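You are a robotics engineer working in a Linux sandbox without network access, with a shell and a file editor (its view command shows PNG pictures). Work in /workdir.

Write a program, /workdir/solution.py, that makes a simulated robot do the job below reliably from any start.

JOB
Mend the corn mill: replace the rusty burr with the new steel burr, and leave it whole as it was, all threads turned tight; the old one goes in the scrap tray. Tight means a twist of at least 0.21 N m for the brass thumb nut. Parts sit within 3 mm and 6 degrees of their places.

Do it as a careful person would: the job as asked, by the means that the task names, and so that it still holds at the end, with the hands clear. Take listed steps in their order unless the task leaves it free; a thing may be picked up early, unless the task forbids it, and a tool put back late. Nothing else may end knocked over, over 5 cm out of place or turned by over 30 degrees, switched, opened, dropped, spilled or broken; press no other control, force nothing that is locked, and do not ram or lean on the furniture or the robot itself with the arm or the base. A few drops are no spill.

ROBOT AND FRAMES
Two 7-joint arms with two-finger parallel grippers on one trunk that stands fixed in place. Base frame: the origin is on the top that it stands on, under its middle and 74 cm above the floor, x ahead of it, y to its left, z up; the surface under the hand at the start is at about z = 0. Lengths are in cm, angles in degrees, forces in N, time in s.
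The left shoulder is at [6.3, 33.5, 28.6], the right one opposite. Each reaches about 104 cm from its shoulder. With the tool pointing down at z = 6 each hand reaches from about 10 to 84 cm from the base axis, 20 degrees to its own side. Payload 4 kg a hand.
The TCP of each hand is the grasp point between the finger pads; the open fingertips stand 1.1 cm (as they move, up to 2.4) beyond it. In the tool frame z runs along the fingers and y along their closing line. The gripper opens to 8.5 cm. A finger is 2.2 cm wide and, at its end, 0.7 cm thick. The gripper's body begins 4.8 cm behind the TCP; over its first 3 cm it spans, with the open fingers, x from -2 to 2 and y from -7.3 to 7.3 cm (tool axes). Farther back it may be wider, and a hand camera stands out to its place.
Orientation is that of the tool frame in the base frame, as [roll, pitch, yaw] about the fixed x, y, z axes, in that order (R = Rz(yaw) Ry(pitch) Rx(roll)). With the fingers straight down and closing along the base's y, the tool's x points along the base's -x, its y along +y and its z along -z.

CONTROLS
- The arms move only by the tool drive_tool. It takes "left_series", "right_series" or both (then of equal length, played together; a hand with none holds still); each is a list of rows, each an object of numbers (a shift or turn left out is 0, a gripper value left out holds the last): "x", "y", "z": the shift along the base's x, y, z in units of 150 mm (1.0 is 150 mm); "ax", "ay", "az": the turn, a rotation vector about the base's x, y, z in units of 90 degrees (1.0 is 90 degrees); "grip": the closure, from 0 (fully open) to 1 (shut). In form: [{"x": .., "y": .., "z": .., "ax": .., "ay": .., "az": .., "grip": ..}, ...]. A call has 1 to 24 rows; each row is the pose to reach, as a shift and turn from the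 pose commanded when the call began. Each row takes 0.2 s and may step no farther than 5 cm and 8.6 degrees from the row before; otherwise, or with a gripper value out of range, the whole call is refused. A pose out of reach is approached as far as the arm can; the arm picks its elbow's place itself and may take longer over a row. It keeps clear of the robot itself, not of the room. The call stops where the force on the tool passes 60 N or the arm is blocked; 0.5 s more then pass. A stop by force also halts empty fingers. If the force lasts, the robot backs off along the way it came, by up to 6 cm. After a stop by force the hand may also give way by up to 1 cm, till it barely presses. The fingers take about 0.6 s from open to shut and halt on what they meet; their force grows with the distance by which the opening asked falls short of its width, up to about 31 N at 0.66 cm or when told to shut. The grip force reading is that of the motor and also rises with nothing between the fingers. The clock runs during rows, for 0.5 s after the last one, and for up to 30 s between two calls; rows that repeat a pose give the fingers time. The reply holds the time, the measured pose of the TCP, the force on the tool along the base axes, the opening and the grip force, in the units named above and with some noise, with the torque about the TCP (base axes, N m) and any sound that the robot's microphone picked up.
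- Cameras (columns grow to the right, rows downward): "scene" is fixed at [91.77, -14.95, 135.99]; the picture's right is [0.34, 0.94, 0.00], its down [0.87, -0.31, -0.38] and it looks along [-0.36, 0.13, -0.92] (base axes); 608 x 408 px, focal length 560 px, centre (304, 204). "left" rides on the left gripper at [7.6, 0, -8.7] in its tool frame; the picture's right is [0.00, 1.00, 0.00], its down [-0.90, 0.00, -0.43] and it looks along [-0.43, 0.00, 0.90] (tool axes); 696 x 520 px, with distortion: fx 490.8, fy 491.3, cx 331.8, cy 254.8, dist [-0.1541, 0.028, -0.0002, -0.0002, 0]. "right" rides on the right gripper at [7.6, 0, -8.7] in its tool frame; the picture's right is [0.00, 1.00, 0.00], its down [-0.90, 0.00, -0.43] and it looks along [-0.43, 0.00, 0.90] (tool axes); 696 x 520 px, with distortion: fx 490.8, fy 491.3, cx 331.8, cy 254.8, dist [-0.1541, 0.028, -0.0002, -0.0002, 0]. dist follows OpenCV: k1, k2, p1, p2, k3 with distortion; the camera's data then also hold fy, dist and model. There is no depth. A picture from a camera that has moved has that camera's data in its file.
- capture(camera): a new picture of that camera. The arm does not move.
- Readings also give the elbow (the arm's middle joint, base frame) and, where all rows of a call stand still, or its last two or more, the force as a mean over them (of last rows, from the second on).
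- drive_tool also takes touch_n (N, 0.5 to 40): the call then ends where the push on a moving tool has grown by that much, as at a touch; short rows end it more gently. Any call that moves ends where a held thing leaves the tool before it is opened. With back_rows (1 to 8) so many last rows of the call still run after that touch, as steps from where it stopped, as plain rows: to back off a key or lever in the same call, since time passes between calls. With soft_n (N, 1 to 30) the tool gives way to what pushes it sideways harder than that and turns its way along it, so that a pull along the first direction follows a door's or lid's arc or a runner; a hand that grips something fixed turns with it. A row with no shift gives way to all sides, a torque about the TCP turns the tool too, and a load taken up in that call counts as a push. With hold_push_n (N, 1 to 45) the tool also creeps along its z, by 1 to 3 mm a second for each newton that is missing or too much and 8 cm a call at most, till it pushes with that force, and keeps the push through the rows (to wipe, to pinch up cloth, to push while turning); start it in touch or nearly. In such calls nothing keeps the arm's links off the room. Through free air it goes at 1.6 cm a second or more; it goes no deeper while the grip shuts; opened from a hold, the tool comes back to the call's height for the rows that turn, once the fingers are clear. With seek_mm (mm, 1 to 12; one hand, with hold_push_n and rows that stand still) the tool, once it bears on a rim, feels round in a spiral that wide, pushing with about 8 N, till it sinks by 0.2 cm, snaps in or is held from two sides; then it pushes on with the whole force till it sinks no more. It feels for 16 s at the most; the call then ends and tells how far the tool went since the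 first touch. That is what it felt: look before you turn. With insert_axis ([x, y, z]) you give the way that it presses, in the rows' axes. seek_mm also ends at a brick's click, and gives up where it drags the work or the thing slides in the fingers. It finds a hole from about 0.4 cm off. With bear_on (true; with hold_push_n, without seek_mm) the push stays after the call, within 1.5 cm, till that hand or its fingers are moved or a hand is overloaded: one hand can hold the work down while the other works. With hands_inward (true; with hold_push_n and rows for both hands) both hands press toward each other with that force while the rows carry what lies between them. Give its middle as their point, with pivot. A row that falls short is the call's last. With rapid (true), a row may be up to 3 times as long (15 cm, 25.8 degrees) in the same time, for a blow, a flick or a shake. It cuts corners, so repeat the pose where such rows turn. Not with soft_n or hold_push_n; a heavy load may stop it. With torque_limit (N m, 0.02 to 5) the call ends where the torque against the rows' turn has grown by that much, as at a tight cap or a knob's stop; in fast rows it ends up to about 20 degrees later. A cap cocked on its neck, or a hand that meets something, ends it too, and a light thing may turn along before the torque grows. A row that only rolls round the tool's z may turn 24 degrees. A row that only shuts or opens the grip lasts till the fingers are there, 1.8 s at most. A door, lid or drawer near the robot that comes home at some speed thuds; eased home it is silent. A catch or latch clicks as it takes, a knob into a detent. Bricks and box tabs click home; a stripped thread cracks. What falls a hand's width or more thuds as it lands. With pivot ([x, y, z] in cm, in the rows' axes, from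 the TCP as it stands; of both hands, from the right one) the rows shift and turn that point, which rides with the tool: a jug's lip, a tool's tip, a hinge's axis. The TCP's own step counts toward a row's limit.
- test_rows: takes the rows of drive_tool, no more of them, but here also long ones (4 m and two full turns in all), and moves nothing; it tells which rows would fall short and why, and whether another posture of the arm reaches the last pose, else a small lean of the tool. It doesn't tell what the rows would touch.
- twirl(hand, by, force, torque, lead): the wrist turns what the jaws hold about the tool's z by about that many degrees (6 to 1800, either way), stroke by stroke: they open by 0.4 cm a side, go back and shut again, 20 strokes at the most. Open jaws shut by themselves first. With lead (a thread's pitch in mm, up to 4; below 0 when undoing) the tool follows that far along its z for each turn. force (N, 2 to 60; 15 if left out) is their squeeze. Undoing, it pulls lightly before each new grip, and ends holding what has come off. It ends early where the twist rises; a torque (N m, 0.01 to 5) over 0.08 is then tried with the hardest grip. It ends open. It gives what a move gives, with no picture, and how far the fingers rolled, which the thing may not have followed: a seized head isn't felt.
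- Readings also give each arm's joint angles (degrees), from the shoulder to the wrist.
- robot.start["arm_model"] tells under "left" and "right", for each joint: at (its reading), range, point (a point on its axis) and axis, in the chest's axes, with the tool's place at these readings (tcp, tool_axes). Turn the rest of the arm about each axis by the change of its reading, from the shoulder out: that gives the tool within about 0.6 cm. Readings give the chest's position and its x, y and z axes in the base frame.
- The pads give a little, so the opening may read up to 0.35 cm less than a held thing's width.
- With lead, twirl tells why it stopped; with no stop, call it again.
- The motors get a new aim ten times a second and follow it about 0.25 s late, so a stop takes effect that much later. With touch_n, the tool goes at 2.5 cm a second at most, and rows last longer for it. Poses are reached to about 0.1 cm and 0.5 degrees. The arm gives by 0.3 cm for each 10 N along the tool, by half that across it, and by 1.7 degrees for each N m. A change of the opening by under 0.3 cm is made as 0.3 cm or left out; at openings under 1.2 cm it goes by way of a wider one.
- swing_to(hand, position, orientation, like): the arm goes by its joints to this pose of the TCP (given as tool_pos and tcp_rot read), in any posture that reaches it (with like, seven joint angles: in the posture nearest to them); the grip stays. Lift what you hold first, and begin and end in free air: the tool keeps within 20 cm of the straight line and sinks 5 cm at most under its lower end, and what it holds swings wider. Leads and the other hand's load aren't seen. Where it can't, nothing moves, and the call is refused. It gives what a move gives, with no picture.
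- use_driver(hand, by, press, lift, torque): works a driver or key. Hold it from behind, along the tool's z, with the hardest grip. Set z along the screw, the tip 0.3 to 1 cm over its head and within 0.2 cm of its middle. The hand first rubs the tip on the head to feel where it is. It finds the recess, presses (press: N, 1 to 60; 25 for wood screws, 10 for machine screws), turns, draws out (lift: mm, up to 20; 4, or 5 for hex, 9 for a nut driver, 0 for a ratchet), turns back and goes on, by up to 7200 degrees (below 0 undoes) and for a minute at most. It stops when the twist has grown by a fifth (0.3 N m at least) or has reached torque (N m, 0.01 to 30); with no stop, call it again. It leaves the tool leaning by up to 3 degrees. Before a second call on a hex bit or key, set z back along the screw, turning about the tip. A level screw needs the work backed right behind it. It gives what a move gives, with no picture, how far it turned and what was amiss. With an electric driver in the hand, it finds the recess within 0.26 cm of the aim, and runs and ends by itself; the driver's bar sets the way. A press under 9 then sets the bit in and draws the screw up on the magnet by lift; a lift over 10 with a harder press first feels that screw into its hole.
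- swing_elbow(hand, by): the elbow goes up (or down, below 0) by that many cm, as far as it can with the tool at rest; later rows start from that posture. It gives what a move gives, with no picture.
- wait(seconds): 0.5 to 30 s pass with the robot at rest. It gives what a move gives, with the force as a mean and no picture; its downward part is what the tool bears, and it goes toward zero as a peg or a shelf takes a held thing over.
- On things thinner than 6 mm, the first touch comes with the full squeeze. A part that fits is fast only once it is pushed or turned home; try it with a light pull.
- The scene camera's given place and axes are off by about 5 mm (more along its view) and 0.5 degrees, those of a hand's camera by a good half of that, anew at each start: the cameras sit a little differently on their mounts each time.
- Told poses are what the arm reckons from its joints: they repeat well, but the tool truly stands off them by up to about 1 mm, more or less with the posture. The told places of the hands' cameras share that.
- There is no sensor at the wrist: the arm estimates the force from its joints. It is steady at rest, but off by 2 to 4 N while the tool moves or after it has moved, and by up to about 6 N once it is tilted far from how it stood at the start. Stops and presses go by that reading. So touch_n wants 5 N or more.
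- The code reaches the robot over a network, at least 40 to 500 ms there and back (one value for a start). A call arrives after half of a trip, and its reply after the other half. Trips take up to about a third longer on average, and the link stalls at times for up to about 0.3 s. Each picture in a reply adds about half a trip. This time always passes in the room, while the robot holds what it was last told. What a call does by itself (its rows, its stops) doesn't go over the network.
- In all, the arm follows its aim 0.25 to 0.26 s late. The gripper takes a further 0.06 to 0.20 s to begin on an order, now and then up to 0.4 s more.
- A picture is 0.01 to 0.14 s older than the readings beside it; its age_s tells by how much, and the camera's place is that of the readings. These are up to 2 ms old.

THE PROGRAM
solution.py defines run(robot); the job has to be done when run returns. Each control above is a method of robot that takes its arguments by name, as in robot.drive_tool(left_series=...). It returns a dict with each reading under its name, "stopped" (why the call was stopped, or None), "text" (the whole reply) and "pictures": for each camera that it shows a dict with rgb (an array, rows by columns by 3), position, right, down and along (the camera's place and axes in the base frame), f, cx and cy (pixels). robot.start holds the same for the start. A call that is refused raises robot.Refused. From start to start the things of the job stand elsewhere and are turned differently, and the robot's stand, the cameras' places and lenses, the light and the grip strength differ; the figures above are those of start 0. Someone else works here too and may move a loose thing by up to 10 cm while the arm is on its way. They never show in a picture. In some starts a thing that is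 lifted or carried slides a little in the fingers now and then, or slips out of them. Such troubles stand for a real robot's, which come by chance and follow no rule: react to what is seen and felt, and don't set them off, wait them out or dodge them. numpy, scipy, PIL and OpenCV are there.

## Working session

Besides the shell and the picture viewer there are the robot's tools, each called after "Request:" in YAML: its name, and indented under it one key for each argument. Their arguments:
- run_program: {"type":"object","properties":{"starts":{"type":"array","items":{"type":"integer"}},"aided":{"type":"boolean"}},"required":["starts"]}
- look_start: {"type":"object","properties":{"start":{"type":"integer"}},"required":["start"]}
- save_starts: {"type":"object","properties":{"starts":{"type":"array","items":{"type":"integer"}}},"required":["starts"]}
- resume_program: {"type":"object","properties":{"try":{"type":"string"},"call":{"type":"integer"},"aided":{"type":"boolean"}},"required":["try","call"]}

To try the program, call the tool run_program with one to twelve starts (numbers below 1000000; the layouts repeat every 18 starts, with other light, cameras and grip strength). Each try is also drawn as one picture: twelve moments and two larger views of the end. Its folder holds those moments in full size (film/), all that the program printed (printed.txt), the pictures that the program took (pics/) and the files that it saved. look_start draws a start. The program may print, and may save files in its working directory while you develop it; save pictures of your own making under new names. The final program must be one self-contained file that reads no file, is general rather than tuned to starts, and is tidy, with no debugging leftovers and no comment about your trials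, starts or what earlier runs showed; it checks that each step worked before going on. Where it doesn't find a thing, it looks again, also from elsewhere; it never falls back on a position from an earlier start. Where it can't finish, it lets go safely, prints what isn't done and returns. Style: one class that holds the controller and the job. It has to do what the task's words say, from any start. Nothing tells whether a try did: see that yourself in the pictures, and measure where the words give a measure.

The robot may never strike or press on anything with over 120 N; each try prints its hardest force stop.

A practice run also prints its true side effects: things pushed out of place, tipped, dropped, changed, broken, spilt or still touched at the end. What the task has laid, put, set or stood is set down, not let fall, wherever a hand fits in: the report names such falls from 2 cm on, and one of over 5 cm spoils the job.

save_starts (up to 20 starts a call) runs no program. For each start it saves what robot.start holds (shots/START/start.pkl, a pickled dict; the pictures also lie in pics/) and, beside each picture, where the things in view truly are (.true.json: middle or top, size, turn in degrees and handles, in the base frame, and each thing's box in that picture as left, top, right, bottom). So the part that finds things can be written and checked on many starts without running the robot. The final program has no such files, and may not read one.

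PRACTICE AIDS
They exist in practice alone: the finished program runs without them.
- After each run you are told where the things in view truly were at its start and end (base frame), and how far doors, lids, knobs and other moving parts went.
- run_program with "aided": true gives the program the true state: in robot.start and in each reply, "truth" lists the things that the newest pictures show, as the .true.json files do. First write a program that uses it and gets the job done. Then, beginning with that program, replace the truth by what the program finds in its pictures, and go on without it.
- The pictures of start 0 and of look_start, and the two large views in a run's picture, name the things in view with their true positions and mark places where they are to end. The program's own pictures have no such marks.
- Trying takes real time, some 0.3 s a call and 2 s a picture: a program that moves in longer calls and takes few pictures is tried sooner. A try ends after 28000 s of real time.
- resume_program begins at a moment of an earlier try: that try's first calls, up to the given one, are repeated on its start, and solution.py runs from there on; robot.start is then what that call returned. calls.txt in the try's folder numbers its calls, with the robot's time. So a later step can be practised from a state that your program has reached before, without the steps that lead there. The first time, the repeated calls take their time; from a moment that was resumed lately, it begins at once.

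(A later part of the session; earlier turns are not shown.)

Request:
run_program:
  starts: [318,319,320,321,322,323,324,325,326,327,334,337]

```text
start 318: the program ran to its end; ended at 482 s after 267 calls; force stops 0; side effects: none; picture: runs/041_start318/film.png
truly, at the start (base frame, cm): steel burr middle [57.8, -24.3, 1.1], turned 36.0 degrees; mill hopper middle [43.0, -27.0, 10.0], turned 0.0 degrees; mill crank middle [47.9, -27.0, 16.7], turned 0.0 degrees; brass thumb nut middle [43.0, -27.0, 16.5], turned 0.0 degrees; rusty burr middle [43.0, -27.0, 7.3], turned 0.0 degrees; scrap top [72.1, -31.9, 0.4], turned -21.0 degrees; leaflet middle [44.4, 8.6, 13.3], turned -19.0 degrees
truly, at the end (base frame, cm): steel burr middle [43.0, -27.1, 7.3], turned 60.0 degrees; mill hopper middle [43.0, -27.1, 10.0], turned 0.0 degrees; mill crank middle [47.9, -27.2, 16.7], turned -3.0 degrees; brass thumb nut middle [43.0, -27.0, 16.5], turned -163.0 degrees; rusty burr middle [72.2, -32.1, 1.5], turned -19.0 degrees; scrap top [72.1, -31.9, 0.4], turned -21.0 degrees; leaflet middle [44.4, 8.6, 13.3], turned -19.0 degrees
The mill is mended.

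start 319: the program ran to its end; ended at 479 s after 265 calls; force stops 0; side effects: none; picture: runs/041_start319/film.png
truly, at the start (base frame, cm): steel burr middle [21.0, -2.7, 1.1], turned 166.0 degrees; mill hopper middle [17.0, -17.0, 10.0], turned 90.0 degrees; mill crank middle [17.0, -12.1, 16.7], turned 90.0 degrees; brass thumb nut middle [17.0, -17.0, 16.5], turned 90.0 degrees; rusty burr middle [17.0, -17.0, 7.3], turned 90.0 degrees; scrap top [16.3, 15.7, 0.4], turned 77.0 degrees
truly, at the end (base frame, cm): steel burr middle [17.0, -17.0, 7.3], turned -150.0 degrees; mill hopper middle [17.0, -17.0, 10.0], turned 90.0 degrees; mill crank middle [17.1, -12.1, 16.7], turned 88.0 degrees; brass thumb nut middle [17.0, -17.0, 16.5], turned 68.0 degrees; rusty burr middle [16.2, 15.7, 1.5], turned 30.0 degrees; scrap top [16.3, 15.7, 0.4], turned 77.0 degrees; scrap tray middle [16.3, 15.7, 1.3], turned 77.0 degrees
The mill is mended.

start 320: the program ran to its end; ended at 519 s after 269 calls; force stops 0; side effects: none; picture: runs/041_start320/film.png
truly, at the start (base frame, cm): steel burr middle [53.5, -34.3, 1.1], turned -46.0 degrees; mill hopper middle [43.0, -27.0, 10.0], turned 0.0 degrees; mill crank middle [47.9, -27.0, 16.7], turned 0.0 degrees; brass thumb nut middle [43.0, -27.0, 16.5], turned 0.0 degrees; rusty burr middle [43.0, -27.0, 7.3], turned 0.0 degrees; scrap top [68.0, -16.9, 0.4], turned 137.0 degrees; leaflet middle [44.4, 15.5, 13.3], turned 10.0 degrees
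truly, at the end (base frame, cm): steel burr middle [43.0, -27.0, 7.3], turned -60.0 degrees; mill hopper middle [43.0, -27.1, 10.0], turned 0.0 degrees; mill crank middle [47.9, -27.1, 16.7], turned -2.0 degrees; brass thumb nut middle [43.0, -27.0, 16.5], turned -161.0 degrees; rusty burr middle [68.0, -16.9, 1.5], turned 10.0 degrees; scrap top [68.0, -16.9, 0.4], turned 137.0 degrees; scrap tray middle [68.0, -16.9, 1.3], turned 137.0 degrees
The mill is mended.

start 321: the program ran to its end; ended at 435 s after 271 calls; force stops 0; side effects: none; picture: runs/041_start321/film.png
truly, at the start (base frame, cm): steel burr middle [58.4, -11.1, 1.1], turned 154.0 degrees; mill hopper middle [53.0, -27.0, 10.0], turned 0.0 degrees; mill crank middle [57.9, -27.0, 16.7], turned 0.0 degrees; brass thumb nut middle [53.0, -27.0, 16.5], turned 0.0 degrees; rusty burr middle [53.0, -27.0, 7.3], turned 0.0 degrees; scrap top [78.3, -21.5, 0.4], turned -19.0 degrees; leaflet middle [61.4, 10.9, 13.3], turned 7.0 degrees
truly, at the end (base frame, cm): steel burr middle [52.9, -27.0, 7.3], turned 120.0 degrees; mill hopper middle [52.9, -27.0, 10.0], turned 0.0 degrees; mill crank middle [57.9, -27.1, 16.7], turned -1.0 degrees; brass thumb nut middle [53.0, -27.0, 16.5], turned 173.0 degrees; rusty burr middle [78.1, -21.5, 1.5], turned 30.0 degrees; scrap top [78.3, -21.5, 0.4], turned -19.0 degrees; leaflet middle [61.4, 10.9, 13.3], turned 7.0 degrees
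The mill is mended.

start 322: the program ran to its end; ended at 439 s after 272 calls; force stops 0; side effects: none; picture: runs/041_start322/film.png
truly, at the start (base frame, cm): steel burr middle [24.5, 6.1, 1.1], turned 136.0 degrees; mill hopper middle [17.0, -7.0, 10.0], turned 90.0 degrees; mill crank middle [17.0, -2.1, 16.7], turned 90.0 degrees; brass thumb nut middle [17.0, -7.0, 16.5], turned 90.0 degrees; rusty burr middle [17.0, -7.0, 7.3], turned 90.0 degrees; scrap top [13.1, 18.6, 0.4], turned 91.0 degrees
truly, at the end (base frame, cm): steel burr middle [17.0, -7.0, 7.3], turned 150.0 degrees; mill hopper middle [17.0, -7.1, 10.0], turned 90.0 degrees; mill crank middle [17.1, -2.1, 16.7], turned 88.0 degrees; brass thumb nut middle [17.0, -7.0, 16.5], turned -97.0 degrees; rusty burr middle [13.0, 18.5, 1.5], turned 50.0 degrees; scrap top [13.1, 18.6, 0.4], turned 91.0 degrees; scrap tray middle [13.1, 18.6, 1.3], turned 91.0 degrees
Trouble: the arm finds no way there
The mill is mended.

start 323: the program ran to its end; ended at 456 s after 274 calls; force stops 0; side effects: none; picture: runs/041_start323/film.png
truly, at the start (base frame, cm): steel burr middle [67.4, -26.2, 1.1], turned -135.0 degrees; mill hopper middle [53.0, -27.0, 10.0], turned 0.0 degrees; mill crank middle [57.9, -27.0, 16.7], turned 0.0 degrees; brass thumb nut middle [53.0, -27.0, 16.5], turned 0.0 degrees; rusty burr middle [53.0, -27.0, 7.3], turned 0.0 degrees; scrap top [82.4, -17.3, 0.4], turned -20.0 degrees; leaflet middle [43.8, 6.7, 13.3], turned 7.0 degrees
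truly, at the end (base frame, cm): steel burr middle [53.0, -27.0, 7.3], turned -120.0 degrees; mill hopper middle [53.0, -27.0, 10.0], turned 0.0 degrees; mill crank middle [57.9, -27.1, 16.7], turned -2.0 degrees; brass thumb nut middle [53.0, -27.0, 16.5], turned -165.0 degrees; rusty burr middle [82.2, -17.3, 1.5], turned 50.0 degrees; scrap top [82.4, -17.3, 0.4], turned -20.0 degrees; leaflet middle [43.8, 6.7, 13.3], turned 7.0 degrees
Trouble: the nut has slipped out of the fingers
Trouble: the hopper has moved
The mill is mended.

start 324: the program ran to its end; ended at 540 s after 268 calls; force stops 0; side effects: none; picture: runs/041_start324/film.png
truly, at the start (base frame, cm): steel burr middle [43.7, 14.8, 1.1], turned 132.0 degrees; mill hopper middle [42.4, -2.8, 10.0], turned 45.0 degrees; mill crank middle [45.9, 0.7, 16.7], turned 45.0 degrees; brass thumb nut middle [42.4, -2.8, 16.5], turned 45.0 degrees; rusty burr middle [42.4, -2.8, 7.3], turned 45.0 degrees; scrap top [62.1, 19.4, 0.4], turned 50.0 degrees; leaflet middle [21.2, 18.6, 13.3], turned 36.0 degrees
truly, at the end (base frame, cm): steel burr middle [42.4, -2.8, 7.3], turned 105.0 degrees; mill hopper middle [42.4, -2.8, 10.0], turned 45.0 degrees; mill crank middle [46.0, 0.5, 16.7], turned 43.0 degrees; brass thumb nut middle [42.4, -2.8, 16.5], turned -89.0 degrees; rusty burr middle [62.1, 19.4, 1.5], turned 31.0 degrees; scrap top [62.1, 19.4, 0.4], turned 50.0 degrees; leaflet middle [21.2, 18.6, 13.3], turned 36.0 degrees
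The mill is mended.

start 325: the program ran to its end; ended at 535 s after 277 calls; force stops 0; side effects: none; picture: runs/041_start325/film.png
truly, at the start (base frame, cm): steel burr middle [50.7, -37.2, 1.1], turned 46.0 degrees; mill hopper middle [43.0, -27.0, 10.0], turned 0.0 degrees; mill crank middle [47.9, -27.0, 16.7], turned 0.0 degrees; brass thumb nut middle [43.0, -27.0, 16.5], turned 0.0 degrees; rusty burr middle [43.0, -27.0, 7.3], turned 0.0 degrees; scrap top [69.5, -23.3, 0.4], turned -31.0 degrees; leaflet middle [46.1, 15.1, 13.3], turned 12.0 degrees
truly, at the end (base frame, cm): steel burr middle [43.0, -27.0, 7.3], turned 0.0 degrees; mill hopper middle [43.0, -27.0, 10.0], turned 0.0 degrees; mill crank middle [47.9, -27.1, 16.7], turned -1.0 degrees; brass thumb nut middle [43.0, -27.0, 16.5], turned -160.0 degrees; rusty burr middle [69.5, -23.1, 1.5], turned 0.0 degrees; scrap top [69.5, -23.3, 0.4], turned -31.0 degrees
Trouble: the nut is not tight on its seat
The mill is mended.

start 326: the program ran to its end; ended at 455 s after 284 calls; force stops 0; side effects: none; picture: runs/041_start326/film.png
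truly, at the start (base frame, cm): steel burr middle [40.7, 13.4, 1.1], turned -77.0 degrees; mill hopper middle [49.5, 4.2, 10.0], turned 45.0 degrees; mill crank middle [53.0, 7.7, 16.7], turned 45.0 degrees; brass thumb nut middle [49.5, 4.2, 16.5], turned 45.0 degrees; rusty burr middle [49.5, 4.2, 7.3], turned 45.0 degrees; scrap top [68.2, 19.8, 0.4], turned 69.0 degrees; leaflet middle [21.5, 17.8, 13.3], turned 41.0 degrees
truly, at the end (base frame, cm): steel burr middle [49.5, 4.3, 7.3], turned -75.0 degrees; mill hopper middle [49.5, 4.2, 10.0], turned 45.0 degrees; mill crank middle [53.0, 7.6, 16.7], turned 43.0 degrees; brass thumb nut middle [49.5, 4.2, 16.5], turned -101.0 degrees; rusty burr middle [68.1, 19.8, 1.5], turned -40.0 degrees; scrap top [68.2, 19.8, 0.4], turned 69.0 degrees; leaflet middle [21.5, 17.8, 13.3], turned 41.0 degrees
The mill is mended.

start 327: the program ran to its end; ended at 505 s after 307 calls; force stops 0; side effects: none; picture: runs/041_start327/film.png
truly, at the start (base frame, cm): steel burr middle [55.3, 2.9, 1.1], turned -92.0 degrees; mill hopper middle [42.4, -2.8, 10.0], turned 45.0 degrees; mill crank middle [45.9, 0.7, 16.7], turned 45.0 degrees; brass thumb nut middle [42.4, -2.8, 16.5], turned 45.0 degrees; rusty burr middle [42.4, -2.8, 7.3], turned 45.0 degrees; scrap top [67.4, 15.9, 0.4], turned 83.0 degrees; leaflet middle [25.2, 15.7, 13.3], turned 50.0 degrees
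truly, at the end (base frame, cm): steel burr middle [42.4, -2.8, 7.3], turned -75.0 degrees; mill hopper middle [42.5, -2.8, 10.0], turned 45.0 degrees; mill crank middle [46.0, 0.5, 16.7], turned 43.0 degrees; brass thumb nut middle [42.4, -2.8, 16.5], turned -90.0 degrees; rusty burr middle [67.4, 15.7, 1.5], turned 0.0 degrees; scrap top [67.4, 15.9, 0.4], turned 83.0 degrees; leaflet middle [25.2, 15.7, 13.3], turned 50.0 degrees
Trouble: the hopper has slipped out of the fingers
Trouble: the hopper has slipped out of the fingers
The mill is mended.

start 334: the program ran to its end; ended at 483 s after 262 calls; force stops 0; side effects: none; picture: runs/041_start334/film.png
truly, at the start (base frame, cm): steel burr middle [26.2, -12.5, 1.1], turned -32.0 degrees; mill hopper middle [17.0, -17.0, 10.0], turned 90.0 degrees; mill crank middle [17.0, -12.1, 16.7], turned 90.0 degrees; brass thumb nut middle [17.0, -17.0, 16.5], turned 90.0 degrees; rusty burr middle [17.0, -17.0, 7.3], turned 90.0 degrees; scrap top [14.6, 9.8, 0.4], turned -79.0 degrees
truly, at the end (base frame, cm): steel burr middle [16.9, -17.0, 7.3], turned -30.0 degrees; mill hopper middle [17.0, -17.0, 10.0], turned 90.0 degrees; mill crank middle [17.1, -12.1, 16.7], turned 88.0 degrees; brass thumb nut middle [17.0, -17.0, 16.5], turned -129.0 degrees; rusty burr middle [14.8, 9.7, 1.5], turned 60.0 degrees; scrap top [14.6, 9.8, 0.4], turned -79.0 degrees; scrap tray middle [14.6, 9.8, 1.3], turned -79.0 degrees
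The mill is mended.

start 337: the program ran to its end; ended at 478 s after 264 calls; force stops 0; side effects: none; picture: runs/041_start337/film.png
truly, at the start (base frame, cm): steel burr middle [21.0, -2.7, 1.1], turned 166.0 degrees; mill hopper middle [17.0, -17.0, 10.0], turned 90.0 degrees; mill crank middle [17.0, -12.1, 16.7], turned 90.0 degrees; brass thumb nut middle [17.0, -17.0, 16.5], turned 90.0 degrees; rusty burr middle [17.0, -17.0, 7.3], turned 90.0 degrees; scrap top [16.3, 15.7, 0.4], turned 77.0 degrees
truly, at the end (base frame, cm): steel burr middle [17.0, -17.0, 7.3], turned -150.0 degrees; mill hopper middle [17.0, -17.0, 10.0], turned 90.0 degrees; mill crank middle [17.1, -12.1, 16.7], turned 89.0 degrees; brass thumb nut middle [17.0, -17.0, 16.5], turned 72.0 degrees; rusty burr middle [16.1, 15.6, 1.5], turned 30.0 degrees; scrap top [16.3, 15.7, 0.4], turned 77.0 degrees; scrap tray middle [16.3, 15.7, 1.3], turned 77.0 degrees
The mill is mended.
```

```bash
cd /workdir && cmp solution.py dev/final_041.py && echo final; for s in 318 319 320 321 322 323 324 325 326 327 334 337; do echo $s $(grep -c twirl runs/041_start$s/calls.txt); done; tail -42 runs/041_start325/calls.txt; ls runs/041_start325 runs/041_start325/pics 2>/dev/null | tail -22
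```

```text
final
318 2
319 2
320 2
321 2
322 2
323 2
324 2
325 6
326 2
327 2
334 2
337 2
236 337.8 s drive_tool
237 338.7 s drive_tool
238 339.7 s drive_tool
239 339.8 s test_rows
240 339.9 s test_rows
241 340.0 s test_rows
242 340.1 s test_rows
243 341.5 s drive_tool
244 345.4 s swing_to
245 345.5 s test_rows
246 347.9 s drive_tool
247 348.0 s capture
248 349.2 s drive_tool
249 349.3 s capture
250 350.3 s drive_tool
251 351.7 s drive_tool
252 389.9 s twirl
253 437.4 s twirl
254 480.3 s twirl
255 492.4 s twirl
256 493.3 s drive_tool
257 493.4 s capture
258 494.6 s drive_tool
259 494.7 s test_rows
260 498.1 s drive_tool
261 500.7 s drive_tool
262 500.8 s capture
263 501.9 s drive_tool
264 502.0 s capture
265 503.0 s drive_tool
266 504.4 s drive_tool
267 516.3 s twirl
268 528.1 s twirl
269 529.1 s drive_tool
270 529.2 s capture
271 529.5 s test_rows
272 531.2 s drive_tool
273 531.3 s capture
274 531.8 s capture
275 532.3 s test_rows
276 534.8 s drive_tool
277 534.9 s capture
258_right.json
258_right.png
260_right.json
260_right.png
285_right.json
285_right.png
287_right.json
287_right.png
298_right.json
298_right.png
303_right.json
303_right.png
305_right.json
305_right.png
312_right.json
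312_right.png
315_right.json
315_right.png
316_right.json
316_right.png
319_right.json
319_right.png
```

View /workdir/runs/041_start325/film.png

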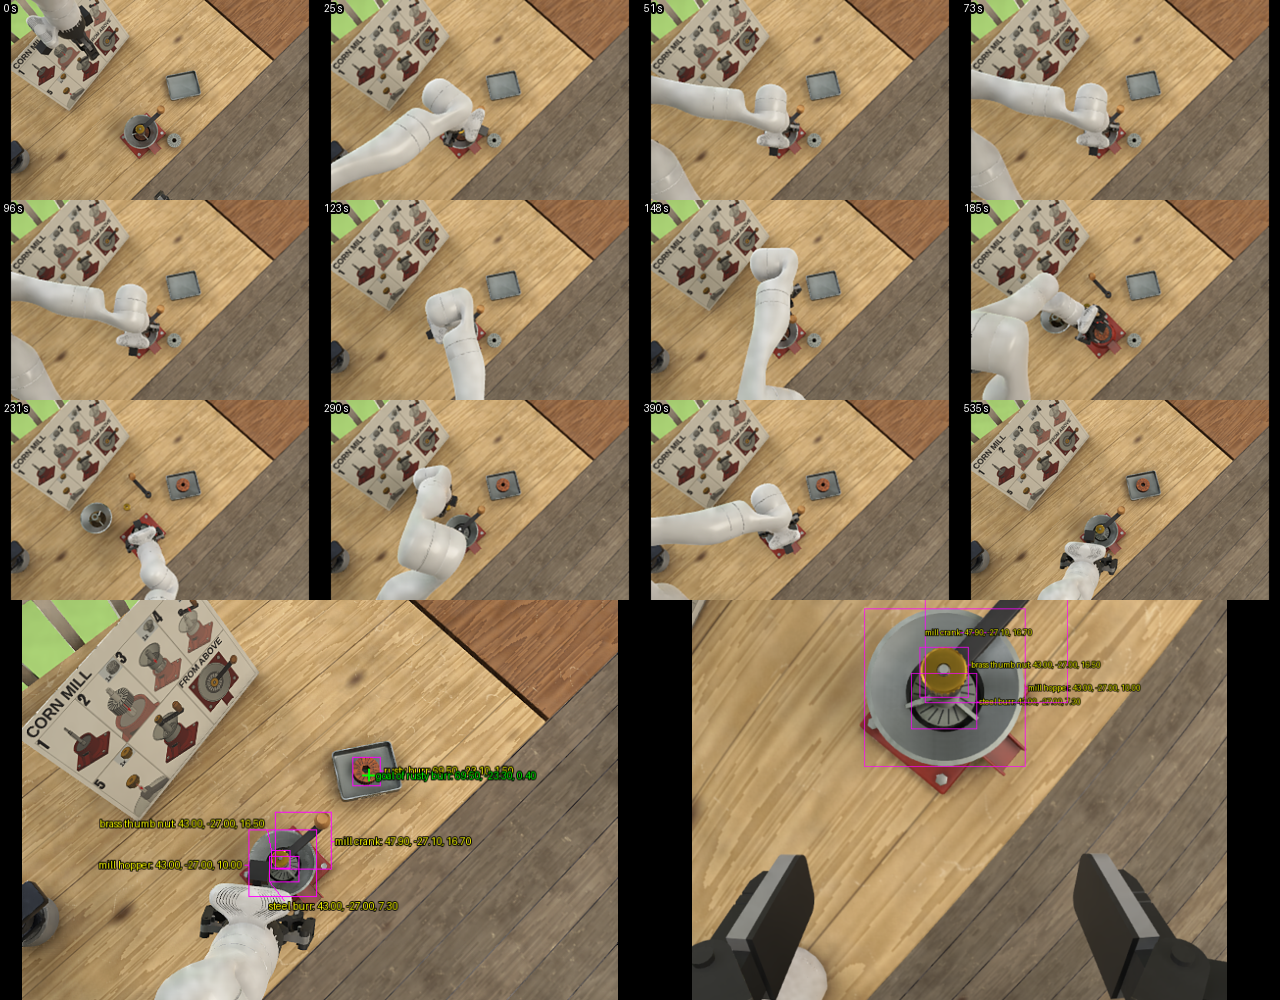

